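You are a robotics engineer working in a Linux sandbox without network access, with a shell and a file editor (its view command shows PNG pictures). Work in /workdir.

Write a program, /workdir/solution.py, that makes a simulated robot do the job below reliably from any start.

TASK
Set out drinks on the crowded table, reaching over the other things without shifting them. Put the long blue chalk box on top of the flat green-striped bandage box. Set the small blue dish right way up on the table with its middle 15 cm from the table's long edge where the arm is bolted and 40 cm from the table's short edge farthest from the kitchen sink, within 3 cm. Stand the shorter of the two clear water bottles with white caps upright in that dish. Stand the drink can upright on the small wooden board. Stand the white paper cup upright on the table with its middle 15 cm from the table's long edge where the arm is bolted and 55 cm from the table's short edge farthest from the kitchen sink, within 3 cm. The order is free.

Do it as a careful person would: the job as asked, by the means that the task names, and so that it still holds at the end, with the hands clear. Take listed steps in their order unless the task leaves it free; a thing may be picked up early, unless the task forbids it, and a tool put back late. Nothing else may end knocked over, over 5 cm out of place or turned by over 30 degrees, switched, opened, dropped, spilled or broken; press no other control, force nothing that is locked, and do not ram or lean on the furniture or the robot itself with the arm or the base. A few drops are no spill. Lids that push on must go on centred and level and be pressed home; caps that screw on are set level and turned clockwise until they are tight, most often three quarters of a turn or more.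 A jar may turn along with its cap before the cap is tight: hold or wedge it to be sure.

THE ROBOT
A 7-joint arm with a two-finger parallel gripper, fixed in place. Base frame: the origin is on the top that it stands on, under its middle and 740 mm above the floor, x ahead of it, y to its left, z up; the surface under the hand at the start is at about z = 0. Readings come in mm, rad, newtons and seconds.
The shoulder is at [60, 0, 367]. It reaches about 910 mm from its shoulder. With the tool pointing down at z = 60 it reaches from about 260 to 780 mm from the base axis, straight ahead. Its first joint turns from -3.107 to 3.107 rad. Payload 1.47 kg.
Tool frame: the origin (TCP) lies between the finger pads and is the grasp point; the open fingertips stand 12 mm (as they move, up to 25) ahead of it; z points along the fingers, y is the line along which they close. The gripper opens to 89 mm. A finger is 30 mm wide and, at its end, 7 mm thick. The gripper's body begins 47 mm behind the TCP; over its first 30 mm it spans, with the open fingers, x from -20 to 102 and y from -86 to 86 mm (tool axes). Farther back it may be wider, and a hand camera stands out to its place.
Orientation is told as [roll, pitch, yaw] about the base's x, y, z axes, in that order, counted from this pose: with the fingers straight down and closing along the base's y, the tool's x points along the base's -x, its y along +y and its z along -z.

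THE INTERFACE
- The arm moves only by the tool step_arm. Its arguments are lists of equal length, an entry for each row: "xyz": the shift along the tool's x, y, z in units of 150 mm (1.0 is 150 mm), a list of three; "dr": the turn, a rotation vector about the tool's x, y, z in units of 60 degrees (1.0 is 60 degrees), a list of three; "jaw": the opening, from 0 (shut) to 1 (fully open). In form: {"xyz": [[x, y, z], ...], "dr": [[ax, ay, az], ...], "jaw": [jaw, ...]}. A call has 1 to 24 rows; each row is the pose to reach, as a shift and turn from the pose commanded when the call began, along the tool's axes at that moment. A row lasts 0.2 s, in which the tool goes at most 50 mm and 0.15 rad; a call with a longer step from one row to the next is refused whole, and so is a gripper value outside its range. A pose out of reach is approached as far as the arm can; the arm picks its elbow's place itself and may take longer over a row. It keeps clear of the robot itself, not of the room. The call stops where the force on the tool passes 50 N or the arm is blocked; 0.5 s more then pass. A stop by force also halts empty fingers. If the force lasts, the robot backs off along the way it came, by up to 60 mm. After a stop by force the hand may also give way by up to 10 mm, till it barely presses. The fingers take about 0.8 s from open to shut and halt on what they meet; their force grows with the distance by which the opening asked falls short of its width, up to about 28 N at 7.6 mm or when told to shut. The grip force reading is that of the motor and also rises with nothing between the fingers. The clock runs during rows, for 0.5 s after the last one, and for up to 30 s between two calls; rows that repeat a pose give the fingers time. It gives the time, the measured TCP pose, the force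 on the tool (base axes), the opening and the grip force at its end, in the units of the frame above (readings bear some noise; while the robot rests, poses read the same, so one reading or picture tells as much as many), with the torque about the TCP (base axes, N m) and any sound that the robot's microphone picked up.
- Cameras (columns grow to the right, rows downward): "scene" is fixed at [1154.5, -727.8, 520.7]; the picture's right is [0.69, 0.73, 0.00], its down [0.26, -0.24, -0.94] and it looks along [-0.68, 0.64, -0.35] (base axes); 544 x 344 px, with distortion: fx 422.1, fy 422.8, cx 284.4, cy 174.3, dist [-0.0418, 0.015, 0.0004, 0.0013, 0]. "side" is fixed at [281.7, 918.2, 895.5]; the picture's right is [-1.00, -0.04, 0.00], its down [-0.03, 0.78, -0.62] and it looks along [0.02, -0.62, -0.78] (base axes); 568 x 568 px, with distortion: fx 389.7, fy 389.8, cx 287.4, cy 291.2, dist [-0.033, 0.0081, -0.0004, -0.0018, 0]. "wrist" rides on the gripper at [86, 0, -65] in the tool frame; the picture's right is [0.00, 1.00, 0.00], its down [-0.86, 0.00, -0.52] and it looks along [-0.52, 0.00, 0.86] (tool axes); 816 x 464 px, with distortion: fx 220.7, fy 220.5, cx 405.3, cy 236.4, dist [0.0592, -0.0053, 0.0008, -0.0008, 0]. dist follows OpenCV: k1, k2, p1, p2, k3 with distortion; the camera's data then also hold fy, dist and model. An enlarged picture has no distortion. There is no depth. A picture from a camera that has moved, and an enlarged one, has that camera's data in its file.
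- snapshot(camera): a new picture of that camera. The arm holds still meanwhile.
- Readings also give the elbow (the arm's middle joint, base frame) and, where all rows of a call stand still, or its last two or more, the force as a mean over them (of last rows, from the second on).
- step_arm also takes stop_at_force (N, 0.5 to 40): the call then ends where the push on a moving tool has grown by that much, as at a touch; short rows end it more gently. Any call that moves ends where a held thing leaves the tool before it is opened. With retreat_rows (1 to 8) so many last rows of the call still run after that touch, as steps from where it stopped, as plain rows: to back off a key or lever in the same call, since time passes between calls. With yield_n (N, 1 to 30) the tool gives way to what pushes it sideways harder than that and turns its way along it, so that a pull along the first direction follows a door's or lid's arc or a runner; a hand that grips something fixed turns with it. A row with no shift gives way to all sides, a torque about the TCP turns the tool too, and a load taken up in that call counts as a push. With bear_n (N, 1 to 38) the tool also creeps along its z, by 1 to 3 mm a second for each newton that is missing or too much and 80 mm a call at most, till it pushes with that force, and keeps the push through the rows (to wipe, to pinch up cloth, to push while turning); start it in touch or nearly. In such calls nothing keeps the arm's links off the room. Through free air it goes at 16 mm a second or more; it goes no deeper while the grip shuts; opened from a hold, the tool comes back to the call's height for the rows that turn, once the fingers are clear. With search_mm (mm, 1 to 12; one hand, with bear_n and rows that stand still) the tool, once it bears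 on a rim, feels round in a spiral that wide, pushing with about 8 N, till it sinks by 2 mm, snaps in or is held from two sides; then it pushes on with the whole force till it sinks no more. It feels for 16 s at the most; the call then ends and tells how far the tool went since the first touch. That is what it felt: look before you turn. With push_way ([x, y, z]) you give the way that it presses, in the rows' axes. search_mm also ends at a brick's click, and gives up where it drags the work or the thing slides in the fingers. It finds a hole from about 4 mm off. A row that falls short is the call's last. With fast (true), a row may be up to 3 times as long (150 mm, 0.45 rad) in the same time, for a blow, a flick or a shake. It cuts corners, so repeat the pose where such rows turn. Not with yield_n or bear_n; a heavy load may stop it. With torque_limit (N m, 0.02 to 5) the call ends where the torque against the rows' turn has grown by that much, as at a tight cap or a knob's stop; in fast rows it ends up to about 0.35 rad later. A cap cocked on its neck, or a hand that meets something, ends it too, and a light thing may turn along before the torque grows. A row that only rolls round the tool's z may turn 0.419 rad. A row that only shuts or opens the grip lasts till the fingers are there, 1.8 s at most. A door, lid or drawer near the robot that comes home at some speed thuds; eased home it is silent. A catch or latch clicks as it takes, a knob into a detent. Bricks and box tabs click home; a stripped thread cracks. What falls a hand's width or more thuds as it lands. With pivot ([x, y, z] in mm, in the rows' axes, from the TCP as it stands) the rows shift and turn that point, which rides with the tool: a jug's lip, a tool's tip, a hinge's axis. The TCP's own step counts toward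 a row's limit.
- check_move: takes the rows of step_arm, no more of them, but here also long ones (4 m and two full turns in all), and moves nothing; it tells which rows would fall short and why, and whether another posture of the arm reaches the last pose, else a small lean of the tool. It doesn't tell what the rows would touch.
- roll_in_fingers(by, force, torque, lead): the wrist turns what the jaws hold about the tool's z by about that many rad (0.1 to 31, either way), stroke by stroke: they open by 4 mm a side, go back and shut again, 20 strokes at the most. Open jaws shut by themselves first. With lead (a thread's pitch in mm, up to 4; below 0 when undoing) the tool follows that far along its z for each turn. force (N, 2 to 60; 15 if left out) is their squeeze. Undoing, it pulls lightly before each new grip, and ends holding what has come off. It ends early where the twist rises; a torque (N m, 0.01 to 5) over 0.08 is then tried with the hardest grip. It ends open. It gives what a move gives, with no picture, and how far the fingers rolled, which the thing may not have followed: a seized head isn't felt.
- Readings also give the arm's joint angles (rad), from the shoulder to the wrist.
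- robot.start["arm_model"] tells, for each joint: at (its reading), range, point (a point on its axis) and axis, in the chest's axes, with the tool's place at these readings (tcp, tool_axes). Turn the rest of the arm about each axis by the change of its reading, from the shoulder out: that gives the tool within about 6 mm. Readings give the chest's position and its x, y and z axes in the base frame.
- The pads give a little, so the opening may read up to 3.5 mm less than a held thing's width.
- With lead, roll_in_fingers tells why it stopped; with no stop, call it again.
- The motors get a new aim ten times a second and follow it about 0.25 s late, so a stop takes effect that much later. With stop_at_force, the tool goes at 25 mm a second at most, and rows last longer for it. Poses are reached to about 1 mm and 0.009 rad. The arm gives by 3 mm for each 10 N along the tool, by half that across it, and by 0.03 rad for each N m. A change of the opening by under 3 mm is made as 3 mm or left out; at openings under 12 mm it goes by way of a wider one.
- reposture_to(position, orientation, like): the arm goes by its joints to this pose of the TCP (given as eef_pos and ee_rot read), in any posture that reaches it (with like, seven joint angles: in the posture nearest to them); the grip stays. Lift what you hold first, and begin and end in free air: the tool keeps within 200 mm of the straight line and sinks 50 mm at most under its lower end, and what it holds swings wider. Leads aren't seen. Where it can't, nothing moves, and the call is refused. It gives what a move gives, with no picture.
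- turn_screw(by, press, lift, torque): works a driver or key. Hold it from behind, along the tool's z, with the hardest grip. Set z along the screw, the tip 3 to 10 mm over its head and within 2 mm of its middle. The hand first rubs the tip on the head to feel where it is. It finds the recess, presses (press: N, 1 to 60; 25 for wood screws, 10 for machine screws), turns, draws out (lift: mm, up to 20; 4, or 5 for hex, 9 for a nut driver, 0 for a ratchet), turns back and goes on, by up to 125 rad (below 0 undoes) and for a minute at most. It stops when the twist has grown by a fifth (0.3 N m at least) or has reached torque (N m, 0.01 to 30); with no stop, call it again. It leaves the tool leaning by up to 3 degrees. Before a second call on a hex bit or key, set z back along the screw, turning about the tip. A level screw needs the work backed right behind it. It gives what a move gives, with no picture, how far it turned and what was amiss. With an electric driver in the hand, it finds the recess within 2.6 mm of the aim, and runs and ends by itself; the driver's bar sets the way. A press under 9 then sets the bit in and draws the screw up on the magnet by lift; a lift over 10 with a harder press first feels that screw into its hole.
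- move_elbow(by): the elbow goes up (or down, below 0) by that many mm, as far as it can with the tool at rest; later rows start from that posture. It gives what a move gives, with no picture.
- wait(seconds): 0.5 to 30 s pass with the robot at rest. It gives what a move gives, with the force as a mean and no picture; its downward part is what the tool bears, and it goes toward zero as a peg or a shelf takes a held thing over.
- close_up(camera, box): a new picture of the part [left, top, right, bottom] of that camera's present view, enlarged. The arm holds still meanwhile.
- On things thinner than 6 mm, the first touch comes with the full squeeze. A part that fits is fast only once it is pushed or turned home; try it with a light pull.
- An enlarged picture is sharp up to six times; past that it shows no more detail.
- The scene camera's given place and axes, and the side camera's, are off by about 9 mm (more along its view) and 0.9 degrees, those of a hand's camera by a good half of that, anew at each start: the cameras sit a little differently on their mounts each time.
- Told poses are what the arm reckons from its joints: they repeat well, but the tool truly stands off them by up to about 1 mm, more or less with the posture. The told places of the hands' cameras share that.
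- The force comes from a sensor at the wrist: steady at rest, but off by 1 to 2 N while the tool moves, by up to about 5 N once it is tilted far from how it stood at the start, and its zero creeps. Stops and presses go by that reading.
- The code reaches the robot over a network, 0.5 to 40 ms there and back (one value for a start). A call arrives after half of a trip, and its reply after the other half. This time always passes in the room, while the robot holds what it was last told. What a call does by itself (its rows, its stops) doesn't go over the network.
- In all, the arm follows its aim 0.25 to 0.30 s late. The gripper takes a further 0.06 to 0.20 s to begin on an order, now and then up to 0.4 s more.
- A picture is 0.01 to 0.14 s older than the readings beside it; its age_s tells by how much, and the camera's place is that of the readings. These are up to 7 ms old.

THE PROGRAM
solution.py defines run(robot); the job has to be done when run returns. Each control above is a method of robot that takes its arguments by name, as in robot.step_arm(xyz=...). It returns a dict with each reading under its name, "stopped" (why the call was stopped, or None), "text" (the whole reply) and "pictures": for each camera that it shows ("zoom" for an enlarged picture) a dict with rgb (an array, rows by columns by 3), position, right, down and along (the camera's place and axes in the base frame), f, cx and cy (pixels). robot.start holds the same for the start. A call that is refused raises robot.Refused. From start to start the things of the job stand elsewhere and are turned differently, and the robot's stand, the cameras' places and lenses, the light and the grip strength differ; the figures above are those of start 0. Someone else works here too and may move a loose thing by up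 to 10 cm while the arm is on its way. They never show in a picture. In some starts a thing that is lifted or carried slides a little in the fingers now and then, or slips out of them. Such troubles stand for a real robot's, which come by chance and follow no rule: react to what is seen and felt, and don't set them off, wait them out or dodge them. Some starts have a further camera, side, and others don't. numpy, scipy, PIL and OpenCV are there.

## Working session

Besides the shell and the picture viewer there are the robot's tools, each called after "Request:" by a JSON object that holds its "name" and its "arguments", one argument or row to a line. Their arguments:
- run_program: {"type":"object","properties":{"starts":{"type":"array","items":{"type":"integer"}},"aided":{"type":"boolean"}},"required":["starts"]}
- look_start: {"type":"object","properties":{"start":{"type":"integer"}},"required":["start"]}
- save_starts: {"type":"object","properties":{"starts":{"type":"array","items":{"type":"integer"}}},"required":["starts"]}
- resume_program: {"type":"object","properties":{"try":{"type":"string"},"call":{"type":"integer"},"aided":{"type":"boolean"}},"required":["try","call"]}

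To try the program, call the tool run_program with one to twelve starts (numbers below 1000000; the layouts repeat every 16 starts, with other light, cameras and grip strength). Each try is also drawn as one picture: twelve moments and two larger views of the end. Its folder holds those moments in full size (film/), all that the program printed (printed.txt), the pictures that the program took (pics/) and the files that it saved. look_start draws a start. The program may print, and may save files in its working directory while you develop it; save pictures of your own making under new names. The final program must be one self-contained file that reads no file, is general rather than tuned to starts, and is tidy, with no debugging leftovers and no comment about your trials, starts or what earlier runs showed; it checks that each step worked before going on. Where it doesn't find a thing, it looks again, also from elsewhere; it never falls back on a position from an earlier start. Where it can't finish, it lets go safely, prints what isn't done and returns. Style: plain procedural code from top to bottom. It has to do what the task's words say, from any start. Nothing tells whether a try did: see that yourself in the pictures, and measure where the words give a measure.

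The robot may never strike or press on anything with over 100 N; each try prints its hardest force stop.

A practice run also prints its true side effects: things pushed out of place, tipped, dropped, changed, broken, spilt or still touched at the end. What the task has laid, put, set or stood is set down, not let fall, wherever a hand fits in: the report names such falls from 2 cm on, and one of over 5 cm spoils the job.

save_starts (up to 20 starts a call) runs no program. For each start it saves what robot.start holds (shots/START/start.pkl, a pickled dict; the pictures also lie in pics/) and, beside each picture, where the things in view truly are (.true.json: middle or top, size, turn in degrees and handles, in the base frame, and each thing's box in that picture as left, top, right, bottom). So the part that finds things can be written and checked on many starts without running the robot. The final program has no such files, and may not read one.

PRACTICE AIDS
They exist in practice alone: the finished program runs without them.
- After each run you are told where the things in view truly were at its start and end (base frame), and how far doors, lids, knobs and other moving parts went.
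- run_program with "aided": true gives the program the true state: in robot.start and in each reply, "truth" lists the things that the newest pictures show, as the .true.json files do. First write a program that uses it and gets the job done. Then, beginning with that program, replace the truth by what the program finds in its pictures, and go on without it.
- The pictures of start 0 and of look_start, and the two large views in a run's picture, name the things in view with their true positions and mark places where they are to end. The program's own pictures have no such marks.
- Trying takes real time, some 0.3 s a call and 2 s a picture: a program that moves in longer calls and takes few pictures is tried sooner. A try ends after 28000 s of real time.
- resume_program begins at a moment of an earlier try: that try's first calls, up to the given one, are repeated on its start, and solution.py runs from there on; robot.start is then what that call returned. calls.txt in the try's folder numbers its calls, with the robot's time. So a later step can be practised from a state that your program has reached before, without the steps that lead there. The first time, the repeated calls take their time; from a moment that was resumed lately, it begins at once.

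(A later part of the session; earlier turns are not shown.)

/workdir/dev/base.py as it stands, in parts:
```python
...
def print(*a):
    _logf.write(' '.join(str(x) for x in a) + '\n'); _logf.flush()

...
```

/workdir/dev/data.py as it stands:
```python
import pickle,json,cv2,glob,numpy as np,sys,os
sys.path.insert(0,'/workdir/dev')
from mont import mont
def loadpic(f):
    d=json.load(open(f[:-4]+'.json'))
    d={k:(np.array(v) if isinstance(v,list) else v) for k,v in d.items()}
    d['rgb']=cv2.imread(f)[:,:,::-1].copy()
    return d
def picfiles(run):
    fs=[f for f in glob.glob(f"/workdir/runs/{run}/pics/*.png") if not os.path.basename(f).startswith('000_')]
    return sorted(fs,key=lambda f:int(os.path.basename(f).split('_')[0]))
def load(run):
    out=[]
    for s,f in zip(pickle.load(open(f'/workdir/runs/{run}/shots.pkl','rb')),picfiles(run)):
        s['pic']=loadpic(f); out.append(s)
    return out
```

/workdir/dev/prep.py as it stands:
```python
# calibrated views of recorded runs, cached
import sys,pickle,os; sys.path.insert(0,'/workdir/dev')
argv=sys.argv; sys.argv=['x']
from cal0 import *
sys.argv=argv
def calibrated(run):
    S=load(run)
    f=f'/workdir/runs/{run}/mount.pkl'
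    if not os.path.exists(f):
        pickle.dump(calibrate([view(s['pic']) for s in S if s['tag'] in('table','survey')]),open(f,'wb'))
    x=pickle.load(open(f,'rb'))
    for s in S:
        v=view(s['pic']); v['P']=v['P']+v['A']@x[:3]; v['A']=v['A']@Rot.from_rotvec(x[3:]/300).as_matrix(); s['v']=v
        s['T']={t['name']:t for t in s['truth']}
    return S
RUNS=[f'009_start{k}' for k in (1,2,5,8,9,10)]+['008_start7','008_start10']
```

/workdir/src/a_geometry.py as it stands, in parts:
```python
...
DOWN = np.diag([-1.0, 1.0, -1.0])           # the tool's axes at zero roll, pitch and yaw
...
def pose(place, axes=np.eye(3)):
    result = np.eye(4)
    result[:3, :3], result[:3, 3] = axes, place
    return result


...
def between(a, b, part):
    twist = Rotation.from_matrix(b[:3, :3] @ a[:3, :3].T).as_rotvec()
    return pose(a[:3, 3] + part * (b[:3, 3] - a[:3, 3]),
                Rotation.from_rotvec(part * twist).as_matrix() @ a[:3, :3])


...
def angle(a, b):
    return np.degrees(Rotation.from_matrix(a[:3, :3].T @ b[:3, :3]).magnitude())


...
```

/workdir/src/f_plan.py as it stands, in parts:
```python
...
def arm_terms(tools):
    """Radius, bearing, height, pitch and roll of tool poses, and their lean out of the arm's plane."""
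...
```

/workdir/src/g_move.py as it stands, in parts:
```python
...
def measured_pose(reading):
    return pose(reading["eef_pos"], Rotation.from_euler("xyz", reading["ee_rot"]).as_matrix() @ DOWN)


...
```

Request:
{"name": "run_program", "arguments": {
  "starts": [220,222,225,231,233,237],
  "aided": true
}}

```text
start 220: the program ran to its end; ended at 563 s after 480 calls; force stops 0; side effects: none; picture: runs/021_start220/film.png
truly, at the start (base frame, mm): blue chalk box middle [526.0, 207.0, 43.0], turned 43.0 degrees; bandage box middle [696.0, 390.0, 31.0], turned 33.0 degrees; blue dish middle [584.0, 276.0, 24.0], turned 45.0 degrees; bare table strip top [156.0, 156.0, 0.0], turned 45.0 degrees; small water bottle middle [805.0, 363.0, 63.0], turned -5.0 degrees; drink can middle [334.0, 4.0, 53.0], turned 46.0 degrees; small wooden board middle [544.0, 231.0, 6.0], turned 45.0 degrees; paper cup middle [791.0, -94.0, 80.0], turned 18.0 degrees; red wooden block middle [644.0, 316.0, 21.0], turned 45.0 degrees; large glasses case lid middle [718.0, 197.0, 45.0], turned to -0.0 degrees (shut 0.0, open 108.0); white memo pad middle [701.0, 382.0, 10.0], turned 37.0 degrees; small water bottle cap middle [805.0, 363.0, 124.0], turned -5.0 degrees; low grey mug middle [538.0, 42.0, 32.0], turned 70.0 degrees; green cup middle [632.0, 91.0, 29.0], turned 100.0 degrees; large glasses case middle [718.0, 197.0, 14.0], turned -17.0 degrees
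truly, at the end (base frame, mm): blue chalk box middle [695.0, 389.0, 59.0], turned 33.0 degrees; bandage box middle [696.0, 390.0, 31.0], turned 33.0 degrees; blue dish middle [340.0, 304.0, 13.0], turned 66.0 degrees; bare table strip top [156.0, 156.0, 0.0], turned 45.0 degrees; small water bottle middle [341.0, 307.0, 67.0], turned 20.0 degrees; drink can middle [544.0, 232.0, 64.0], turned 71.0 degrees; small wooden board middle [544.0, 231.0, 6.0], turned 45.0 degrees; paper cup middle [233.0, 197.0, 35.0], turned -134.0 degrees; small water bottle cap middle [341.0, 307.0, 128.0], turned 20.0 degrees; red wooden block middle [644.0, 316.0, 21.0], turned 45.0 degrees; large glasses case lid middle [718.0, 197.0, 45.0], turned to -0.0 degrees (shut 0.0, open 108.0); white memo pad middle [701.0, 382.0, 10.0], turned 37.0 degrees; large glasses case middle [718.0, 197.0, 14.0], turned -17.0 degrees; green cup middle [632.0, 91.0, 29.0], turned 100.0 degrees; water bottle cap middle [885.0, 266.0, 186.0], turned 10.0 degrees; green cup middle [815.0, 268.0, 29.0], turned -72.0 degrees
truly, parts that move: large glasses case lid turns from 0 (shut) to 108 (open) degrees: -0 at the start, -0 to -0 on the way, -0 at the end; flashlight switch slides from 0 (shut) to 7 (open) mm: -0 at the start, -0 to -0 on the way, -0 at the end; red tin lid turns from 0 (shut) to 108 (open) degrees: -0 at the start, -0 to -0 on the way, -0 at the end; thick catalog cover turns from 0 (shut) to 175 (open) degrees: -0 at the start, -0 to -0 on the way, -0 at the end; phone lid turns from 0 (shut) to 155 (open) degrees: -0 at the start, -0 to -0 on the way, -0 at the end
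The chalk box is in its place.
The blue dish is in its place.
The drink can is in its place.
The paper cup is in its place.
The short water bottle is in its place.

start 222: the program ran to its end; ended at 452 s after 372 calls; force stops 0; side effects: none; picture: runs/021_start222/film.png
truly, at the start (base frame, mm): blue chalk box middle [469.0, -226.0, 43.0], turned -2.0 degrees; bandage box middle [718.0, -216.0, 31.0], turned -12.0 degrees; blue dish middle [558.0, -218.0, 24.0], turned 0.0 degrees; bare table strip top [170.0, 0.0, 0.0], turned 0.0 degrees; small water bottle middle [776.0, -312.0, 63.0], turned -50.0 degrees; drink can middle [199.0, -135.0, 53.0], turned -45.0 degrees; small wooden board middle [498.0, -222.0, 6.0], turned 0.0 degrees; paper cup middle [443.0, -626.0, 80.0], turned -27.0 degrees
truly, at the end (base frame, mm): blue chalk box middle [717.0, -216.0, 59.0], turned -12.0 degrees; bandage box middle [718.0, -216.0, 31.0], turned -12.0 degrees; blue dish middle [403.0, -26.0, 13.0], turned -160.0 degrees; bare table strip top [170.0, 0.0, 0.0], turned 0.0 degrees; small water bottle middle [405.0, -27.0, 67.0], turned -16.0 degrees; drink can middle [497.0, -223.0, 64.0], turned -27.0 degrees; small wooden board middle [498.0, -222.0, 6.0], turned 0.0 degrees; paper cup middle [254.0, -26.0, 35.0], turned -108.0 degrees; small water bottle cap middle [405.0, -27.0, 128.0], turned -16.0 degrees; red wooden block middle [629.0, -232.0, 21.0], turned 0.0 degrees; large glasses case lid middle [597.0, -368.0, 45.0], turned to -0.0 degrees (shut 0.0, open 108.0); white memo pad middle [716.0, -226.0, 10.0], turned -8.0 degrees; large glasses case middle [597.0, -368.0, 14.0], turned -62.0 degrees; green cup middle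 [461.0, -382.0, 29.0], turned 55.0 degrees; water bottle cap middle [764.0, -438.0, 186.0], turned -35.0 degrees; green cup middle [716.0, -387.0, 29.0], turned -117.0 degrees
truly, parts that move: flashlight switch slides from 0 (shut) to 7 (open) mm: -0 at the start, -0 to -0 on the way, -0 at the end; red tin lid turns from 0 (shut) to 108 (open) degrees: -0 at the start, -0 to -0 on the way, -0 at the end; thick catalog cover turns from 0 (shut) to 175 (open) degrees: -0 at the start, -0 to -0 on the way, -0 at the end; large glasses case lid turns from 0 (shut) to 108 (open) degrees: -0 at the start, -0 to -0 on the way, -0 at the end; phone lid turns from 0 (shut) to 155 (open) degrees: -0 at the start, -0 to -0 on the way, -0 at the end
The chalk box is in its place.
The blue dish is in its place.
The drink can is in its place.
The paper cup is in its place.
The short water bottle is in its place.

start 225: the program ran to its end; ended at 471 s after 371 calls; force stops 0; side effects: none; picture: runs/021_start225/film.png
truly, at the start (base frame, mm): blue chalk box middle [491.0, 172.0, 43.0], turned 43.0 degrees; bandage box middle [661.0, 355.0, 31.0], turned 33.0 degrees; blue dish middle [549.0, 240.0, 24.0], turned 45.0 degrees; bare table strip top [120.0, 120.0, 0.0], turned 45.0 degrees; small water bottle middle [769.0, 328.0, 63.0], turned -5.0 degrees; drink can middle [307.0, 109.0, 53.0], turned -79.0 degrees; small wooden board middle [509.0, 195.0, 6.0], turned 45.0 degrees; paper cup middle [756.0, -130.0, 80.0], turned 18.0 degrees; red wooden block middle [609.0, 281.0, 21.0], turned 45.0 degrees; small water bottle cap middle [769.0, 328.0, 124.0], turned -5.0 degrees; white memo pad middle [666.0, 346.0, 10.0], turned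 37.0 degrees; large glasses case lid middle [682.0, 162.0, 45.0], turned to -0.0 degrees (shut 0.0, open 108.0); large glasses case middle [682.0, 162.0, 14.0], turned -17.0 degrees
truly, at the end (base frame, mm): blue chalk box middle [658.0, 356.0, 59.0], turned 33.0 degrees; bandage box middle [661.0, 355.0, 31.0], turned 33.0 degrees; blue dish middle [303.0, 269.0, 13.0], turned -113.0 degrees; bare table strip top [120.0, 120.0, 0.0], turned 45.0 degrees; small water bottle middle [302.0, 272.0, 67.0], turned 34.0 degrees; drink can middle [509.0, 198.0, 64.0], turned -79.0 degrees; small wooden board middle [509.0, 195.0, 6.0], turned 45.0 degrees; paper cup middle [215.0, 164.0, 35.0], turned -76.0 degrees; red wooden block middle [609.0, 281.0, 21.0], turned 45.0 degrees; small water bottle cap middle [302.0, 272.0, 128.0], turned 34.0 degrees; large glasses case lid middle [682.0, 162.0, 45.0], turned to -0.0 degrees (shut 0.0, open 108.0); white memo pad middle [666.0, 346.0, 10.0], turned 37.0 degrees; large glasses case middle [682.0, 162.0, 14.0], turned -17.0 degrees; green cup middle [596.0, 55.0, 29.0], turned 100.0 degrees; water bottle cap middle [850.0, 230.0, 186.0], turned 10.0 degrees; green cup middle [779.0, 232.0, 29.0], turned -72.0 degrees
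truly, parts that move: large glasses case lid turns from 0 (shut) to 108 (open) degrees: -0 at the start, -0 to -0 on the way, -0 at the end; flashlight switch slides from 0 (shut) to 7 (open) mm: -0 at the start, -0 to -0 on the way, -0 at the end; red tin lid turns from 0 (shut) to 108 (open) degrees: -0 at the start, -0 to -0 on the way, -0 at the end; thick catalog cover turns from 0 (shut) to 175 (open) degrees: -0 at the start, -0 to -0 on the way, -0 at the end; phone lid turns from 0 (shut) to 155 (open) degrees: -0 at the start, -0 to -0 on the way, -0 at the end
The chalk box is in its place.
The blue dish is in its place.
The drink can is in its place.
The paper cup is in its place.
The short water bottle is in its place.

start 231: the program ran to its end; ended at 521 s after 422 calls; force stops 0; side effects: none; picture: runs/021_start231/film.png
truly, at the start (base frame, mm): blue chalk box middle [519.0, -226.0, 43.0], turned -2.0 degrees; bandage box middle [768.0, -216.0, 31.0], turned -12.0 degrees; blue dish middle [608.0, -218.0, 24.0], turned 0.0 degrees; bare table strip top [220.0, 0.0, 0.0], turned 0.0 degrees; small water bottle middle [826.0, -312.0, 63.0], turned -50.0 degrees; drink can middle [273.0, -130.0, 53.0], turned -9.0 degrees; small wooden board middle [548.0, -222.0, 6.0], turned 0.0 degrees; paper cup middle [493.0, -626.0, 80.0], turned -27.0 degrees; marker cap middle [168.0, -425.0, 72.0], turned -69.0 degrees; vitamin bottle cap middle [352.0, -521.0, 71.0], turned 105.0 degrees; green cup middle [251.0, -423.0, 29.0], turned 176.0 degrees; flashlight switch middle [225.0, -537.0, 60.0], slid to -0.0 (shut 0.0, open 7.0); white mug middle [371.0, -455.0, 42.0], turned -173.0 degrees; flashlight middle [231.0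, -547.0, 47.0], turned 101.0 degrees; white charger middle [285.0, -496.0, 20.0], turned -29.0 degrees; vitamin bottle middle [352.0, -521.0, 37.0], turned 105.0 degrees
truly, at the end (base frame, mm): blue chalk box middle [765.0, -224.0, 59.0], turned -10.0 degrees; bandage box middle [766.0, -226.0, 31.0], turned -10.0 degrees; blue dish middle [455.0, -25.0, 13.0], turned 18.0 degrees; bare table strip top [220.0, 0.0, 0.0], turned 0.0 degrees; small water bottle middle [455.0, -23.0, 67.0], turned -31.0 degrees; drink can middle [542.0, -220.0, 64.0], turned -17.0 degrees; small wooden board middle [548.0, -222.0, 6.0], turned 0.0 degrees; paper cup middle [304.0, -26.0, 35.0], turned -141.0 degrees; small water bottle cap middle [455.0, -23.0, 128.0], turned -31.0 degrees; red wooden block middle [679.0, -232.0, 21.0], turned 0.0 degrees; large glasses case lid middle [647.0, -368.0, 45.0], turned to -0.0 degrees (shut 0.0, open 108.0); white memo pad middle [764.0, -236.0, 10.0], turned -6.0 degrees; large glasses case middle [647.0, -368.0, 14.0], turned -62.0 degrees; green cup middle [511.0, -382.0, 29.0], turned 55.0 degrees; water bottle cap middle [814.0, -438.0, 186.0], turned -35.0 degrees; green cup middle [766.0, -387.0, 29.0], turned -117.0 degrees
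truly, parts that move: flashlight switch slides from 0 (shut) to 7 (open) mm: -0 at the start, -0 to -0 on the way, -0 at the end; red tin lid turns from 0 (shut) to 108 (open) degrees: -0 at the start, -0 to -0 on the way, -0 at the end; thick catalog cover turns from 0 (shut) to 175 (open) degrees: -0 at the start, -0 to -0 on the way, -0 at the end; large glasses case lid turns from 0 (shut) to 108 (open) degrees: -0 at the start, -0 to -0 on the way, -0 at the end; phone lid turns from 0 (shut) to 155 (open) degrees: -0 at the start, -0 to -0 on the way, -0 at the end
The chalk box is in its place.
The blue dish is in its place.
The drink can is in its place.
The paper cup is in its place.
The short water bottle is in its place.

start 233: the program ran to its end; ended at 603 s after 499 calls; force stops 0; side effects: none; picture: runs/021_start233/film.png
truly, at the start (base frame, mm): blue chalk box middle [226.0, 469.0, 43.0], turned 88.0 degrees; bandage box middle [216.0, 718.0, 31.0], turned 78.0 degrees; blue dish middle [218.0, 558.0, 24.0], turned 90.0 degrees; bare table strip top [0.0, 170.0, 0.0], turned 90.0 degrees; small water bottle middle [312.0, 776.0, 63.0], turned 40.0 degrees; drink can middle [242.0, 181.0, 53.0], turned 23.0 degrees; small wooden board middle [222.0, 498.0, 6.0], turned 90.0 degrees; paper cup middle [626.0, 443.0, 80.0], turned 63.0 degrees; vitamin bottle cap middle [521.0, 302.0, 71.0], turned -165.0 degrees; marker cap middle [425.0, 118.0, 72.0], turned 21.0 degrees; flashlight switch middle [537.0, 175.0, 60.0], slid to -0.0 (shut 0.0, open 7.0); flashlight middle [546.0, 181.0, 47.0], turned -169.0 degrees; green cup middle [423.0, 201.0, 29.0], turned -94.0 degrees; wrist strap middle [559.0, 194.0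, 44.0]; white charger middle [496.0, 235.0, 20.0], turned 61.0 degrees; white mug middle [455.0, 321.0, 42.0], turned -83.0 degrees
truly, at the end (base frame, mm): blue chalk box middle [217.0, 717.0, 59.0], turned 78.0 degrees; bandage box middle [217.0, 718.0, 31.0], turned 78.0 degrees; blue dish middle [26.0, 399.0, 13.0], turned 112.0 degrees; small water bottle middle [26.0, 399.0, 67.0], turned 63.0 degrees; drink can middle [223.0, 498.0, 64.0], turned 49.0 degrees; small wooden board middle [222.0, 498.0, 6.0], turned 90.0 degrees; paper cup middle [39.0, 268.0, 35.0], turned -91.0 degrees; red wooden block middle [232.0, 629.0, 21.0], turned 90.0 degrees; small water bottle cap middle [26.0, 399.0, 128.0], turned 63.0 degrees; large glasses case lid middle [368.0, 597.0, 45.0], turned to -0.0 degrees (shut 0.0, open 108.0); white memo pad middle [226.0, 716.0, 10.0], turned 82.0 degrees; large glasses case middle [368.0, 597.0, 14.0], turned 28.0 degrees; green cup middle [382.0, 461.0, 29.0], turned 145.0 degrees; water bottle cap middle [438.0, 764.0, 186.0], turned 55.0 degrees; green cup middle [386.0, 716.0, 29.0], turned -27.0 degrees; low grey mug middle [351.0, 360.0, 32.0], turned 115.0 degrees
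truly, parts that move: flashlight switch slides from 0 (shut) to 7 (open) mm: -0 at the start, -0 to -0 on the way, -0 at the end; small glasses case lid turns from 0 (shut) to 108 (open) degrees: -0 at the start, -0 to -0 on the way, -0 at the end; red tin lid turns from 0 (shut) to 108 (open) degrees: -0 at the start, -0 to -0 on the way, -0 at the end; thick catalog cover turns from 0 (shut) to 175 (open) degrees: -0 at the start, -0 to -0 on the way, -0 at the end; large glasses case lid turns from 0 (shut) to 108 (open) degrees: -0 at the start, -0 to -0 on the way, -0 at the end; phone lid turns from 0 (shut) to 155 (open) degrees: -0 at the start, -0 to -0 on the way, -0 at the end
The chalk box is in its place.
The blue dish is in its place.
The drink can is in its place.
The paper cup is in its place.
The short water bottle is in its place.

start 237: the program ran to its end; ended at 602 s after 470 calls; force stops 0; side effects: none; picture: runs/021_start237/film.png
truly, at the start (base frame, mm): blue chalk box middle [526.0, 207.0, 43.0], turned 43.0 degrees; bandage box middle [696.0, 390.0, 31.0], turned 33.0 degrees; blue dish middle [584.0, 276.0, 24.0], turned 45.0 degrees; bare table strip top [156.0, 156.0, 0.0], turned 45.0 degrees; small water bottle middle [805.0, 363.0, 63.0], turned -5.0 degrees; drink can middle [292.0, -19.0, 53.0], turned -77.0 degrees; small wooden board middle [544.0, 231.0, 6.0], turned 45.0 degrees; paper cup middle [791.0, -94.0, 80.0], turned 18.0 degrees; low grey mug middle [538.0, 42.0, 32.0], turned 70.0 degrees; red wooden block middle [644.0, 316.0, 21.0], turned 45.0 degrees; green cup middle [632.0, 91.0, 29.0], turned 100.0 degrees; large glasses case lid middle [718.0, 197.0, 45.0], turned to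 -0.0 degrees (shut 0.0, open 108.0)
truly, at the end (base frame, mm): blue chalk box middle [695.0, 389.0, 59.0], turned 33.0 degrees; bandage box middle [696.0, 390.0, 31.0], turned 33.0 degrees; blue dish middle [341.0, 303.0, 13.0], turned 65.0 degrees; bare table strip top [156.0, 156.0, 0.0], turned 45.0 degrees; small water bottle middle [343.0, 304.0, 67.0], turned 20.0 degrees; drink can middle [541.0, 226.0, 64.0], turned -50.0 degrees; small wooden board middle [544.0, 231.0, 6.0], turned 45.0 degrees; paper cup middle [235.0, 196.0, 35.0], turned -77.0 degrees; red wooden block middle [644.0, 316.0, 21.0], turned 45.0 degrees; small water bottle cap middle [343.0, 304.0, 128.0], turned 20.0 degrees; large glasses case lid middle [718.0, 197.0, 45.0], turned to -0.0 degrees (shut 0.0, open 108.0); white memo pad middle [701.0, 382.0, 10.0], turned 37.0 degrees; large glasses case middle [718.0, 197.0, 14.0], turned -17.0 degrees; green cup middle [632.0, 91.0, 29.0], turned 100.0 degrees; water bottle cap middle [885.0, 266.0, 186.0], turned 10.0 degrees; green cup middle [815.0, 268.0, 29.0], turned -72.0 degrees
truly, parts that move: large glasses case lid turns from 0 (shut) to 108 (open) degrees: -0 at the start, -0 to -0 on the way, -0 at the end; flashlight switch slides from 0 (shut) to 7 (open) mm: -0 at the start, -0 to -0 on the way, -0 at the end; red tin lid turns from 0 (shut) to 108 (open) degrees: -0 at the start, -0 to -0 on the way, -0 at the end; thick catalog cover turns from 0 (shut) to 175 (open) degrees: -0 at the start, -0 to -0 on the way, -0 at the end; phone lid turns from 0 (shut) to 155 (open) degrees: -0 at the start, -0 to -0 on the way, -0 at the end
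The chalk box is in its place.
The blue dish is in its place.
The drink can is in its place.
The paper cup is in its place.
The short water bottle is in its place.
```

```bash
cd /workdir; for r in runs/021_*; do echo $r; sed -n '/INJECTED/,/work_on/p' $r/log.txt | grep -v "stopped:\|work_on.*True" | cut -c1-118 | sed 's/^ *[0-9]* //; s/ q\[.*//; s/ [0-9]*s / /'; done
```

```text
runs/021_start220
p20  INJECTED shift bandage box [10,25,0]
p21  still_there bandage box True 0.00 d0.0
p21  set_down True [761,33,75,18,0,0] dz1.5 F[1.6,-0.2,-0.5]
p24  search chalk box r140 0.66 [703,414,60] t1 err[-0.7,-0.2,0.5] T0 | 0.52 d25
p40  INJECTED shift wooden board [-8,61,0]
p41  still_there wooden board FALSE 0.61 d60.3
p43  search wooden board r130 0.62 [544,231,10] t0 err[-0.4,0.4,3.8] T0 | 0.41 d58
p44  still_there wooden board True 0.66 d0.0
p44  set_down True [536,26,98,0,0,0] dz5.6 F[0.1,0.0,-2.1]
p47  search drink can r140 0.41 [544,231,65] t0 err[-0.3,-0.8,1.4] T0 | 0.25 d156
p63  INJECTED shift blue dish [-10,-15,0]
p64  still_there blue dish FALSE 0.76 d17.0
p66  search blue dish r130 0.78 [338,304,13] t0 err[-1.7,-0.4,-0.1] T0
p66  is_lookalike blue dish 0.78 was 0.78
p67  still_there blue dish True 0.75 d0.0
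p67  set_down True [409,48,134,36,0,0] dz5.8 F[3.2,-0.2,-1.8]
p70  search short water bottle r140 0.43 [340,307,66] t0 err[-0.8,-0.2,-0.6] T0
runs/021_start222
p20   INJECTED shift bandage box [-15,21,0]
p21  still_there bandage box FALSE 0.65 d30.0
p23  search bandage box r130 0.62 [715,-215,31] t0 err[-2.7,0.6,-0.1] T0 | 0.42 d36
p24  still_there bandage box True 0.56 d0.0
p24  set_down True [689,-18,72,6,6,1] dz0.9 F[-0.1,0.2,-0.1]
p27  search chalk box r140 0.70 [716,-216,59] t1 err[-1.4,-0.3,0.3] T0 | 0.47 d17
p43  INJECTED shift wooden board [-30,-29,0]
p44  still_there wooden board FALSE 0.53 d42.4
p46  search wooden board r130 0.62 [497,-222,8] t0 err[-1.2,-0.1,2.3] T0 | 0.47 d52
p47  still_there wooden board True 0.62 d0.0
p47  set_down True [490,-27,88,-18,0,0] dz-2.4 F[0.0,0.2,-2.2]
p50  search drink can r140 0.40 [495,-223,65] t0 err[-1.6,-0.2,1.2] T0 | 0.24 d160
p66  INJECTED shift blue dish [-6,-43,0]
p67  still_there blue dish FALSE 0.80 d42.4
p69  search blue dish r130 0.74 [402,-26,12] t0 err[-1.4,-0.1,-0.9] T0
p70  still_there blue dish True 0.76 d0.0
p70  set_down True [341,-5,134,23,14,6] dz5.0 F[-0.1,0.4,1.6]
p73  search short water bottle r140 0.46 [403,-27,67] t0 err[-1.9,-0.4,-0.3] T0
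runs/021_start225
p20  INJECTED shift bandage box [28,47,0]
p21  still_there bandage box FALSE 0.37 d19.0
p23  search bandage box r130 0.69 [659,356,32] t0 err[-2.2,1.3,1.1] T0 | 0.64 d80
p24  still_there bandage box True 0.59 d0.0
p24  set_down True [695,31,72,6,2,0] dz-0.2 F[-0.5,-0.3,0.4]
p27  search chalk box r140 0.63 [658,357,59] t1 err[-0.4,1.1,0.5] T0 | 0.37 d50
p43  INJECTED shift wooden board [8,30,0]
p44  still_there wooden board FALSE 0.56 d32.3
p46  search wooden board r130 0.62 [509,197,9] t0 err[-0.1,1.9,3.0] T0 | 0.42 d17
p47  still_there wooden board True 0.68 d0.0
p47  set_down True [490,24,88,-6,0,0] dz-3.0 F[-0.1,-0.1,-2.5]
p50  search drink can r140 0.39 [509,199,66] t0 err[0.3,0.8,2.2] T0 | 0.21 d139
p66  INJECTED shift blue dish [-19,43,0]
p67  still_there blue dish FALSE 0.57 d45.7
p69  search blue dish r130 0.74 [302,271,13] t0 err[-0.9,2.1,0.0] T0
p70  still_there blue dish True 0.78 d0.0
p70  set_down True [362,48,131,24,0,0] dz2.3 F[-0.3,-0.2,-0.1]
p73  search short water bottle r140 0.49 [302,273,66] t0 err[-0.0,0.9,-0.7] T0
runs/021_start231
p20  INJECTED shift bandage box [1,73,0]
p21  still_there bandage box True 0.00 d0.0
p21  set_down True [718,-11,32,12,-1,0] dz-39.5 F[0.1,0.2,0.1]
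p21     moved: bandage box [-2,-9,0] tilt 0
p21     moved: small water bottle [1,-3,0] tilt 0
p21     moved: white memo pad [-2,-9,0] tilt 0
p24  search chalk box r140 0.62 [767,-141,18] t1 err[-1.2,1.4,-0.2] T0 | 0.41 d22
p24  is_lookalike chalk box 0.62 was 0.25
p24  is_lookalike chalk box 0.62 was 0.25
p24  is_lookalike chalk box 0.55 was 0.25
p24  work_on chalk box -> False
p55  INJECTED shift wooden board [5,28,0]
p56  still_there wooden board FALSE 0.61 d30.6
p58  search wooden board r130 0.62 [547,-221,8] t0 err[-0.6,1.4,2.1] T0 | 0.46 d47
p59  still_there wooden board True 0.64 d0.0
p59  set_down True [535,-24,90,-12,0,0] dz-0.5 F[0.1,0.0,-2.2]
p62  search drink can r140 0.40 [541,-219,65] t0 err[-0.9,1.1,1.1] T0 | 0.20 d178
p78  INJECTED shift blue dish [-18,23,0]
p79  still_there blue dish FALSE 0.74 d30.0
p81  search blue dish r130 0.75 [453,-24,13] t0 err[-0.8,1.4,0.1] T0
p82  still_there blue dish True 0.74 d0.0
p82  set_down True [391,-3,130,36,0,0] dz2.5 F[0.2,0.2,0.3]
p85  search short water bottle r140 0.44 [454,-23,66] t0 err[-1.1,0.3,-1.5] T0
runs/021_start233
p20  INJECTED shift bandage box [19,-1,0]
p21  still_there bandage box True 0.00 d0.0
p21  set_down True [736,76,72,12,9,2] dz0.2 F[0.2,0.4,0.1]
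p24  search chalk box r140 0.59 [236,716,60] t1 err[1.3,0.8,1.0] T0
p40  INJECTED shift wooden board [52,-14,0]
p41  still_there wooden board FALSE 0.55 d55.3
p43  search wooden board r130 0.61 [223,499,8] t0 err[0.7,0.6,2.0] T0 | 0.39 d78
p44  still_there wooden board True 0.68 d0.0
p44  set_down True [524,72,89,-6,0,0] dz-1.5 F[0.5,-0.8,-1.3]
p47  search drink can r140 0.40 [224,498,66] t0 err[1.2,0.4,1.6] T0 | 0.24 d154
p70  INJECTED shift blue dish [-6,27,0]
p71  still_there blue dish FALSE 0.16 d35.0
p73  search blue dish r130 0.71 [27,400,14] t0 err[1.1,0.8,1.1] T0
p74  still_there blue dish True 0.76 d0.0
p74  set_down True [398,95,129,36,0,0] dz0.5 F[0.1,0.3,0.1]
p77  search short water bottle r140 0.43 [28,398,66] t0 err[1.6,-0.8,-1.5] T0
runs/021_start237
p20  INJECTED shift bandage box [2,-51,0]
p20  REFUSED reposture_to it found no way there; nothing moved
p20  REFUSED reposture_to it found no way there; nothing moved
p20  REFUSED reposture_to it found no way there; nothing moved
p20  arrived SHORT [-9,-8,-1]
p20  carry FALSE
p20  REFUSED reposture_to it found no way there; nothing moved
p20  arrived SHORT [-19,-14,0]
p20  carry FALSE
p20  REFUSED reposture_to it found no way there; nothing moved
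p20  arrived SHORT [-18,-16,-1]
p20  carry FALSE
p20  REFUSED reposture_to it found no way there; nothing moved
p20  arrived SHORT [-19,-15,0]
p20  carry FALSE
p20  REFUSED reposture_to it found no way there; nothing moved
p20  arrived SHORT [-18,-14,0]
p20  carry FALSE
p20  REFUSED reposture_to it found no way there; nothing moved
p20  arrived SHORT [-18,-14,0]
p20  carry FALSE
p20  arrived SHORT [-2,-1,-77]
p20  arrived SHORT [-1,-1,-58]
p23  search chalk box r140 fallen 0.59 [659,306,61] t0 err[0.9,-0.9,0.8] T0
p23  work_on chalk box -> False
p51  INJECTED shift wooden board [66,8,0]
p52  still_there wooden board FALSE 0.43 d66.3
p54  search wooden board r130 0.58 [544,229,8] t0 err[-0.0,-2.3,2.1] T0 | 0.33 d54
p55  still_there wooden board True 0.67 d0.0
p55  set_down True [536,25,91,-12,0,0] dz0.8 F[-0.3,-0.1,-1.6]
p58  search drink can r140 0.40 [542,226,66] t0 err[0.8,-0.1,1.7] T0 | 0.23 d154
p74  INJECTED shift blue dish [-50,71,0]
p74  carry FALSE
p77  search short water bottle r140 fallen 0.55 [811,363,63] t0 err[0.4,-0.7,0.3] T0 | 0.35 d9
p77  work_on short water bottle -> False
```

```bash
cd /workdir && grep -n "p20 " runs/021_start237/log.txt | cut -c1-140 | head -24; python - <<'EOF'
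import pickle,numpy as np
start,calls=pickle.load(open('/workdir/runs/021_start237/calls.pkl','rb'))
for n,(c,kw,r) in enumerate(calls,1):
    if 64<=n<=100 and c in('step_arm','reposture_to'):
        print(n,c[:4],np.rint(kw['position']) if 'position' in kw else len(kw['jaw']),np.round(kw['like'],1) if 'like' in kw else '', (np.rint(r['eef_pos']),np.degrees(r['ee_rot']).round(),r['gripper_width']) if r else None)
EOF
```

```text
17: 63 p20  100s still_there chalk box True 0.54 d0.0
18: 64 p20  101s take chalk box True w25.9 ff28.4 q[0.4,0.6,0.0,2.1,2.4,0.2,-2.7]
19: 64 p20  101s INJECTED shift bandage box [2,-51,0]
20: 66 p20  104s REFUSED reposture_to it found no way there; nothing moved
21: 70 p20  116s REFUSED reposture_to it found no way there; nothing moved
22: 74 p20  127s REFUSED reposture_to it found no way there; nothing moved
23: 76 p20  133s arrived SHORT [-9,-8,-1] q[0.3,1.4,0.9,0.4,2.2,-1.1,-2.9]
24: 76 p20  133s carry FALSE
25: 78 p20  133s REFUSED reposture_to it found no way there; nothing moved
26: 80 p20  136s arrived SHORT [-19,-14,0] q[0.3,1.4,1.0,0.4,2.1,-1.1,-2.9]
27: 80 p20  136s carry FALSE
28: 82 p20  137s REFUSED reposture_to it found no way there; nothing moved
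29: 84 p20  139s arrived SHORT [-18,-16,-1] q[0.3,1.4,1.0,0.4,2.0,-1.1,-2.9]
30: 84 p20  139s carry FALSE
31: 86 p20  140s REFUSED reposture_to it found no way there; nothing moved
32: 88 p20  142s arrived SHORT [-19,-15,0] q[0.3,1.5,1.1,0.4,2.0,-1.1,-2.9]
33: 88 p20  142s carry FALSE
34: 90 p20  143s REFUSED reposture_to it found no way there; nothing moved
35: 92 p20  146s arrived SHORT [-18,-14,0] q[0.3,1.5,1.4,0.5,1.6,-1.2,-2.8]
36: 92 p20  146s carry FALSE
37: 94 p20  147s REFUSED reposture_to it found no way there; nothing moved
38: 96 p20  149s arrived SHORT [-18,-14,0] q[0.3,1.5,1.4,0.5,1.6,-1.2,-2.8]
39: 96 p20  149s carry FALSE
40: 97 p20  151s    stopped: stopped in row 9: the force on the t [656,306,101] F [-0.3,0.2,0.7] w 25.9
64 step 2  (array([521., 201.,  55.]), array([   1.,   33., -137.]), 25.9)
65 step 10  (array([521., 201., 109.]), array([   1.,   33., -137.]), 25.9)
66 repo [581. 243. 127.] [ 0.4  0.5  0.   2.2  0.  -0.1 -0.2] None
67 step 3  (array([521., 200., 110.]), array([  10.,   31., -137.]), 25.9)
68 step 24  (array([550., 220., 118.]), array([   8.,   29., -140.]), 25.9)
69 step 24  (array([580., 242., 127.]), array([   5.,   27., -143.]), 25.9)
70 repo [638. 288. 128.] [ 0.5  0.7  0.   1.9  0.   0.2 -0.1] None
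71 step 1  (array([580., 242., 127.]), array([   5.,   27., -143.]), 25.9)
72 step 24  (array([608., 264., 127.]), array([   3.,   25., -146.]), 25.9)
73 step 24  (array([637., 287., 128.]), array([   2.,   23., -149.]), 25.9)
74 repo [693. 335. 128.] [0.5 0.9 0.  1.4 0.  0.5 0.1] None
75 step 1  (array([637., 287., 128.]), array([   2.,   23., -149.]), 25.9)
76 step 24  (array([656., 302., 128.]), array([   1.,   21., -152.]), 25.9)
77 step 1  (array([656., 303., 129.]), array([   1.,   21., -152.]), 25.9)
78 repo [693. 335. 129.] [0.5 0.9 0.  1.4 0.  0.5 0.1] None
79 step 1  (array([655., 303., 129.]), array([   1.,   21., -152.]), 25.9)
80 step 24  (array([655., 304., 129.]), array([   1.,   21., -151.]), 25.9)
81 step 1  (array([656., 303., 128.]), array([   1.,   21., -151.]), 25.9)
82 repo [693. 335. 129.] [0.5 0.9 0.  1.4 0.  0.5 0.1] None
83 step 1  (array([655., 304., 129.]), array([   1.,   21., -152.]), 25.9)
84 step 24  (array([656., 304., 128.]), array([   1.,   21., -152.]), 25.9)
85 step 1  (array([655., 304., 129.]), array([   1.,   21., -152.]), 25.9)
86 repo [693. 335. 129.] [0.5 0.9 0.  1.4 0.  0.5 0.1] None
87 step 1  (array([655., 304., 128.]), array([   1.,   21., -152.]), 25.9)
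88 step 24  (array([655., 304., 128.]), array([   0.,   21., -152.]), 25.9)
89 step 1  (array([655., 304., 128.]), array([   0.,   21., -152.]), 25.9)
90 repo [693. 335. 128.] [0.5 0.9 0.  1.4 0.  0.5 0.1] None
91 step 1  (array([655., 304., 129.]), array([   0.,   21., -152.]), 25.9)
92 step 24  (array([656., 305., 128.]), array([   0.,   21., -152.]), 25.9)
93 step 1  (array([655., 305., 128.]), array([   0.,   21., -152.]), 25.9)
94 repo [693. 335. 128.] [0.5 0.9 0.  1.4 0.  0.5 0.1] None
95 step 1  (array([655., 305., 128.]), array([   0.,   21., -152.]), 25.9)
96 step 24  (array([656., 305., 128.]), array([   0.,   21., -152.]), 25.9)
97 step 24  (array([656., 306., 101.]), array([   0.,   21., -152.]), 25.9)
98 step 2  (array([656., 306., 100.]), array([   0.,   21., -152.]), 54.0)
99 step 5  (array([655., 306., 145.]), array([   0.,   21., -152.]), 54.0)
100 step 5  (array([653., 305., 178.]), array([   0.,   22., -153.]), 54.0)
```

```bash
cd /workdir && for r in runs/01[23567]_* runs/021_*; do [ -f $r/log.txt ] && echo -n "$(basename $r):$(grep -c REFUSED $r/log.txt)/$(grep -c SHORT $r/log.txt) "; done; echo; python - <<'EOF'
import pickle,numpy as np,glob
start,calls=pickle.load(open('/workdir/runs/021_start237/calls.pkl','rb'))
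print([np.round(j['range'],2).tolist() for j in start['arm_model']['joints']] if 'joints' in start['arm_model'] else start['arm_model'])
for n,(c,kw,r) in enumerate(calls,1):
    if 54<=n<=66 and r and c in('step_arm','reposture_to'):
        print(n,c[:4],r['clock'],np.rint(r['eef_pos']),np.round(r['joint angles'],2))
# all flips
exec(open('/workdir/dev/lib.py').read())
for f in sorted(glob.glob('/workdir/runs/0[12]*/calls.pkl')):
    try: start,calls=pickle.load(open(f,'rb'))
    except Exception: continue
    if int(f.split('/')[-2][:3])<15: continue
    last=None
    for n,(c,kw,r) in enumerate(calls,1):
        if r and 'joint angles' in r:
            q=np.array(r['joint angles'])
            if last is not None and max(abs(q[2]),abs(q[4]))>1.3 and max(abs(last[2]),abs(last[4]))<=1.3:
                print(f.split('/')[-2],n,c[:4],'F' if 'stop_at_force' in kw else '',np.rint(np.r_[arm_terms(measured_pose(r))]).astype(int).tolist(),np.round(last,1).tolist(),np.round(q,1).tolist())
            last=q
EOF
```

```text
012_start0:0/0 012_start9:0/0 013_start103:0/0 013_start110:0/0 013_start112:0/0 013_start115:0/0 013_start117:0/0 013_start120:0/0 013_start121:0/0 013_start123:0/0 013_start127:0/0 013_start129:0/0 013_start130:0/0 013_start138:0/0 015_start103:1/0 015_start121:0/0 015_start127:1/0 015_start129:0/0 015_start138:22/36 015_start200:0/0 015_start201:0/0 015_start202:22/7 016_start202:1/0 016_start203:0/0 016_start208:0/0 016_start215:0/0 016_start217:0/0 017_start203:0/0 017_start204:1/0 017_start205:0/0 017_start207:0/0 017_start208:0/0 017_start212:0/0 017_start214:2/1 017_start215:8/9 021_start220:0/0 021_start222:0/0 021_start225:0/0 021_start231:0/0 021_start233:0/0 021_start237:8/8 
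{'at': [0.76794, -0.20752, -0.16476, 2.20243, -0.03787, 1.14476, -2.51956], 'range': [[-3.05433, 3.05433], [-2.02458, 2.05949], [-3.05433, 3.05433], [-0.05236, 3.15905], [-3.05433, 3.05433], [-1.65806, 3.10669], [-3.05433, 3.05433]], 'point': [[60.0, 0.0, 0.0], [60.0, 0.0, 0.0], [16.6, -41.9, 286.7], [59.0, -12.9, 297.4], [340.1, 185.1, 226.2], [340.1, 185.1, 226.2], [401.9, 229.3, 129.2]], 'axis': [[0.0, 0.0, 1.0], [-0.6946, 0.7194, 0.0], [-0.1482, -0.1431, 0.9785], [-0.5698, 0.8211, 0.0338], [0.7399, 0.5305, -0.4137], [-0.583, 0.8125, -0.0007], [0.0, -0.0009, -1.0]], 'slides': [False, False, False, False, False, False, False], 'tcp': [401.9, 229.2, -20.6], 'tool_axes': [[-1.0, -0.0003, 0.0], [-0.0003, 1.0, -0.0009], [0.0, -0.0009, -1.0]]}
56 repo 89.8 [520. 202. 255.] [ 0.45 -0.01 -0.04  2.55 -0.02  0.05 -0.27]
57 step 91.7 [520. 202. 143.] [ 0.09  0.37  0.42  2.24  1.99  0.   -2.3 ]
58 step 94.1 [521. 201. 109.] [ 0.25  0.45  0.22  2.19  2.21  0.08 -2.52]
61 step 98.5 [521. 201.  55.] [ 0.42  0.59  0.02  2.14  2.37  0.21 -2.66]
64 step 101.2 [521. 201.  55.] [ 0.42  0.59  0.02  2.14  2.37  0.21 -2.66]
65 step 103.8 [521. 201. 109.] [ 0.32  0.44  0.15  2.2   2.16  0.11 -2.45]
015_start103 58 step  [504, -26, 143, 32, 21, 12] [-0.4, -0.0, -0.1, 2.5, -0.0, 0.1, -0.3] [-0.9, 0.4, 0.5, 2.3, 1.8, 0.0, -2.2]
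015_start103 99 step  [506, -27, 143, 32, 20, 12] [-0.4, -0.0, -0.0, 2.5, -0.0, 0.1, -0.4] [-0.9, 0.4, 0.6, 2.3, 1.8, 0.0, -2.2]
015_start127 57 step  [501, 24, 145, 33, 17, 9] [0.5, -0.0, -0.1, 2.6, -0.0, 0.0, -0.3] [0.1, 0.4, 0.4, 2.2, 2.1, 0.0, -2.4]
015_start129 236 step F [295, 37, 54, 7, 41, -8] [0.2, -0.0, 0.4, 2.9, -0.8, 0.2, 0.1] [0.2, 0.3, 0.3, 2.7, -1.6, 0.2, 0.7]
016_start202 302 step  [362, -46, 106, 17, 20, 6] [-0.8, -0.5, -0.0, 2.8, -0.0, 0.5, -0.3] [-0.3, 0.2, -0.3, 2.7, 1.6, 0.1, -1.7]
016_start203 57 step  [503, 24, 145, 33, 17, 9] [0.5, -0.0, -0.1, 2.6, -0.0, 0.0, -0.3] [0.2, 0.4, 0.3, 2.2, 2.1, 0.0, -2.3]
016_start203 458 step F [326, 40, 55, 11, 74, -3] [0.3, 0.1, 0.2, 2.9, -0.9, 0.0, -0.6] [0.4, 0.4, 0.0, 2.6, -1.8, 0.0, 0.3]
016_start208 196 step  [371, 40, 96, 17, -73, 4] [0.7, -0.4, -0.0, 2.8, -0.0, 0.5, 1.3] [0.9, 0.2, 0.0, 2.6, 1.7, 0.0, -0.3]
016_start215 457 step F [348, -27, 103, 18, 160, -7] [-1.5, -0.1, 0.9, 2.8, -1.0, 0.0, -1.9] [-1.6, 0.3, 0.9, 2.7, -1.7, 0.2, -1.3]
016_start215 483 step  [337, -33, 145, 25, 160, 8] [-0.6, -0.6, 0.0, 3.0, 0.0, 0.4, -2.8] [0.5, -0.2, -1.3, 3.0, -0.2, -0.2, -2.8]
016_start215 566 step  [339, -33, 145, 25, 161, 8] [-0.5, -0.6, -0.1, 3.0, -0.1, 0.4, -2.8] [0.6, -0.2, -1.4, 3.0, -0.3, -0.3, -2.8]
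016_start215 594 step F [341, -31, 109, 20, -20, 9] [0.5, -0.2, -1.1, 2.9, 0.6, -0.0, -0.3] [1.3, -0.3, -1.9, 2.9, 0.6, -0.2, -0.3]
016_start217 407 step F [326, 82, 53, 11, 74, -3] [1.1, 0.1, 0.2, 2.9, -0.9, 0.0, -0.5] [1.1, 0.4, 0.1, 2.6, -1.9, 0.0, 0.3]
017_start203 353 step F [319, 40, 55, 9, 57, -6] [0.3, 0.0, 0.3, 2.9, -0.9, 0.1, -0.2] [0.4, 0.3, 0.2, 2.7, -1.7, 0.1, 0.5]
017_start204 57 step  [502, 24, 142, 32, 16, 10] [0.5, -0.0, -0.1, 2.5, 0.0, 0.1, -0.3] [0.1, 0.4, 0.5, 2.2, 1.9, 0.0, -2.2]
017_start204 179 step  [383, 36, 94, 17, -73, 4] [0.6, -0.4, 0.0, 2.7, 0.0, 0.5, 1.3] [0.5, 0.3, 0.3, 2.6, 1.6, -0.1, -0.2]
017_start205 565 step  [401, 35, 118, 27, 7, 20] [0.6, -0.4, -0.0, 2.8, -0.0, 0.2, -0.1] [2.3, -0.6, -1.9, 2.7, 0.6, -0.2, -1.2]
017_start208 655 step  [321, 40, 255, 10, -39, 13] [-0.5, 0.3, 0.9, 2.9, -0.2, -0.1, 0.5] [-1.8, 0.7, 2.3, 2.8, -0.4, 0.8, 0.8]
017_start212 178 step  [347, 41, 94, 18, -73, 4] [0.7, -0.5, 0.0, 2.9, 0.0, 0.5, 1.2] [1.6, 0.3, -0.7, 2.7, 1.8, 0.2, -0.3]
017_start212 209 step  [367, 41, 95, 17, -73, 4] [0.7, -0.4, 0.0, 2.8, 0.0, 0.5, 1.2] [1.0, 0.2, -0.0, 2.6, 1.8, 0.0, -0.3]
017_start214 57 step  [502, 24, 143, 32, 16, 10] [0.5, -0.0, -0.1, 2.5, 0.0, 0.1, -0.3] [0.0, 0.4, 0.5, 2.2, 2.0, 0.0, -2.3]
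017_start214 231 step  [347, 40, 92, 18, 107, 4] [0.7, -0.5, -0.0, 2.9, -0.0, 0.5, -1.9] [2.3, -0.7, -2.0, 2.7, -1.8, 0.4, -0.6]
017_start214 258 step  [354, 49, 93, 15, 56, -11] [0.9, -0.5, -0.0, 2.8, -0.0, 0.6, -1.0] [0.4, 0.2, 0.4, 2.7, -1.6, 0.2, 0.5]
017_start215 461 step F [362, -20, 122, 20, 38, -3] [-0.8, -0.1, 0.4, 2.9, -0.4, -0.0, -0.2] [-2.6, -0.2, 2.1, 2.9, -0.5, -0.2, -0.2]
020_start215 49 step F [340, -27, 106, 18, 160, -7] [-1.4, -0.1, 0.8, 2.9, -0.8, 0.0, -2.1] [-2.5, -0.3, 1.9, 2.9, -0.9, -0.2, -1.9]
021_start222 61 step F [462, -29, 55, 19, 26, 9] [-0.7, 0.3, 0.2, 2.4, 1.1, 0.1, -1.5] [-1.0, 0.6, 0.6, 2.3, 1.4, -0.1, -1.9]
021_start222 295 step F [341, -5, 134, 23, 14, 6] [0.8, -0.2, -1.0, 3.0, 0.2, -0.2, -0.5] [1.4, -0.2, -1.6, 3.0, 0.1, -0.3, -0.5]
021_start237 57 step  [502, 24, 143, 32, 17, 10] [0.5, -0.0, -0.0, 2.6, -0.0, 0.0, -0.3] [0.1, 0.4, 0.4, 2.2, 2.0, 0.0, -2.3]
```

```bash
cd /workdir && cat > dev/fk.py <<'EOF'
def make_fk(start):
    M=start['arm_model'];C=pose(start['chest position'],np.array(start['chest axes']).T)
    def fk(q):
        T=np.eye(4)
        for a,p,d in zip(M['axis'],M['point'],np.array(q)-M['at']):
            R=Rotation.from_rotvec(np.array(a)*d).as_matrix();T=T@pose(p-R@p,R)
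        return C@T@pose(M['tcp'],np.array(M['tool_axes']).T)
    def ik(T,q0):
        def res(q):
            F=fk(q);return np.r_[F[:3,3]-T[:3,3],300*Rotation.from_matrix(F[:3,:3]@T[:3,:3].T).as_rotvec(),2*(q-q0)]
        return least_squares(res,np.array(q0,float)).x
    return fk,ik
EOF
cat > /tmp/t2.py <<'EOF'
exec(open('/workdir/dev/lib.py').read());exec(open('/workdir/dev/fk.py').read())
for f in sorted(glob.glob('/workdir/runs/0[12]*/calls.pkl')):
    run=f.split('/')[-2]
    if int(run[:3])<15 or run in('015_start138','015_start202'): continue
    start,calls=pickle.load(open(f,'rb'))
    if 'arm_model' not in start: continue
    fk,ik=make_fk(start);last=start;k=0
    for n,(c,kw,r) in enumerate(calls,1):
        q=np.array(last['joint angles'])
        if c=='reposture_to' and (r is None or max(abs(q[2]),abs(q[4]))>1.3 and last['eef_pos'][2]<250):
            T=pose(kw['position'],Rotation.from_euler('xyz',kw['orientation']).as_matrix()@DOWN);q1=ik(T,kw['like'])
            P=np.array([fk(q+(q1-q)*s) for s in np.linspace(0,1,21)]);L=np.linspace(P[0,:3,3],P[-1,:3,3],21)
            k+=r is None
            if k<4: print(run,n,'REF' if r is None else 'ok ',np.round(q,1).tolist(),'->',np.round(r['joint angles'] if r else q1,1).tolist(),'z',int(P[0,2,3]),int(P[-1,2,3]),'sink',int(min(P[0,2,3],P[-1,2,3])-P[:,2,3].min()),'dev',int(norm(P[:,:3,3]-L,axis=1).max()),'ang',int(max(angle(p,between(P[0],P[-1],s)) for p,s in zip(P,np.linspace(0,1,21)))),'t',r and round(r['clock']-last['clock'],1))
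        if r and 'joint angles' in r: last=r
EOF
python /tmp/t2.py | tr -d ' '
```

```text
015_start103108REF[-0.8,0.4,0.4,2.2,1.8,0.1,-2.3]->[-0.5,0.4,-0.0,2.5,0.0,-0.3,-0.4]z135135sink9dev55ang9tNone
015_start103112ok[-0.3,0.4,-0.1,2.1,2.4,-0.1,-2.6]->[-0.4,0.5,-0.0,2.2,0.1,-0.0,-0.3]z135135sink0dev54ang1t3.5
015_start12766REF[0.3,0.4,0.2,2.2,2.1,0.1,-2.3]->[0.4,0.4,0.0,2.6,-0.0,-0.3,-0.3]z136135sink7dev67ang10tNone
015_start12770ok[0.7,0.4,-0.1,2.2,2.5,-0.0,-2.6]->[0.5,0.5,0.0,2.2,0.0,-0.1,-0.2]z135135sink0dev56ang1t3.6
016_start202233REF[-0.5,-0.5,-0.0,2.8,-0.0,0.7,0.0]->[-1.3,-0.7,0.0,2.8,0.0,1.0,0.0]z254254sink0dev27ang1tNone
016_start202311ok[-0.3,0.2,-0.4,2.7,1.5,0.1,-1.7]->[-0.7,0.2,0.0,2.8,0.0,-0.1,-0.3]z110110sink0dev28ang4t2.9
016_start20366ok[0.3,0.4,0.2,2.2,2.1,0.1,-2.3]->[0.4,0.5,0.0,2.0,-0.0,0.5,-0.2]z135135sink0dev48ang13t3.1
016_start208205ok[0.8,0.3,0.1,2.5,1.8,-0.0,-0.3]->[0.7,0.3,0.0,2.6,0.0,0.1,0.5]z8490sink0dev24ang1t2.8
017_start20466ok[0.1,0.4,0.4,2.2,2.0,0.0,-2.3]->[0.4,0.5,0.0,1.9,-0.0,0.6,-0.2]z135135sink0dev63ang17t3.2
017_start204188REF[0.6,0.4,0.2,2.4,1.9,-0.1,-0.5]->[0.8,0.3,0.0,2.8,0.0,-0.3,1.6]z7071sink0dev55ang7tNone
017_start205574ok[2.2,-0.5,-1.6,2.8,0.7,-0.1,-1.0]->[0.9,-0.0,-0.1,2.6,0.0,0.5,-0.0]z150175sink0dev96ang12t2.6
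017_start212218ok[1.0,0.3,-0.0,2.5,1.8,0.0,-0.3]->[0.8,0.3,0.0,2.7,0.0,0.1,0.5]z8590sink0dev23ang1t2.8
017_start21466ok[0.2,0.4,0.3,2.2,2.0,0.1,-2.3]->[0.4,0.6,0.0,1.9,-0.0,0.7,-0.2]z135135sink0dev67ang18t3.1
017_start214267REF[0.4,0.3,0.3,2.6,-1.7,0.2,0.5]->[0.8,0.3,0.0,2.8,-0.0,-0.3,-1.6]z7575sink6dev56ang11tNone
017_start214556REF[0.5,1.0,-0.0,1.0,0.0,0.5,0.0]->[0.5,1.3,-0.0,0.4,0.0,1.1,-0.0]z218217sink2dev10ang0tNone
017_start215469REF[-2.8,-0.3,2.3,2.8,-0.8,-0.3,0.0]->[-0.3,0.1,-0.0,2.8,-0.0,0.0,-0.0]z102102sink0dev98ang13tNone
017_start215473REF[-2.5,-0.6,2.0,2.5,-1.8,-0.6,1.8]->[-0.2,0.0,0.0,2.8,-0.0,0.3,0.7]z102102sink0dev230ang38tNone
017_start215477REF[-2.3,-0.8,1.9,2.4,-1.9,-0.9,2.6]->[-0.1,0.1,0.0,2.8,-0.0,0.5,1.3]z102100sink0dev310ang56tNone
020_start21557REF[-2.6,-0.4,2.0,2.8,-0.9,-0.3,-1.8]->[-0.4,0.3,0.0,2.9,0.0,-0.6,-2.1]z8897sink0dev161ang22tNone
020_start21561REF[-2.8,-0.5,2.3,2.8,-0.6,-0.7,-1.5]->[-0.3,0.5,0.0,2.8,0.0,-0.8,-1.4]z97103sink0dev226ang28tNone
020_start21565REF[-2.7,-0.7,2.4,2.8,-0.4,-0.9,-0.8]->[-0.1,0.7,0.0,2.7,0.0,-1.1,-0.7]z103103sink0dev327ang38tNone
021_start23766REF[0.3,0.4,0.1,2.2,2.2,0.1,-2.4]->[0.4,0.5,-0.0,2.2,-0.0,-0.1,-0.2]z108126sink0dev43ang4tNone
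021_start23770REF[0.2,0.7,0.4,1.7,2.2,-0.4,-2.5]->[0.5,0.7,-0.0,1.9,-0.0,0.2,-0.1]z126128sink0dev83ang15tNone
021_start23774REF[0.2,1.1,0.7,1.1,2.3,-0.8,-2.7]->[0.5,0.9,-0.0,1.4,-0.0,0.5,0.1]z128128sink0dev156ang35tNone
```

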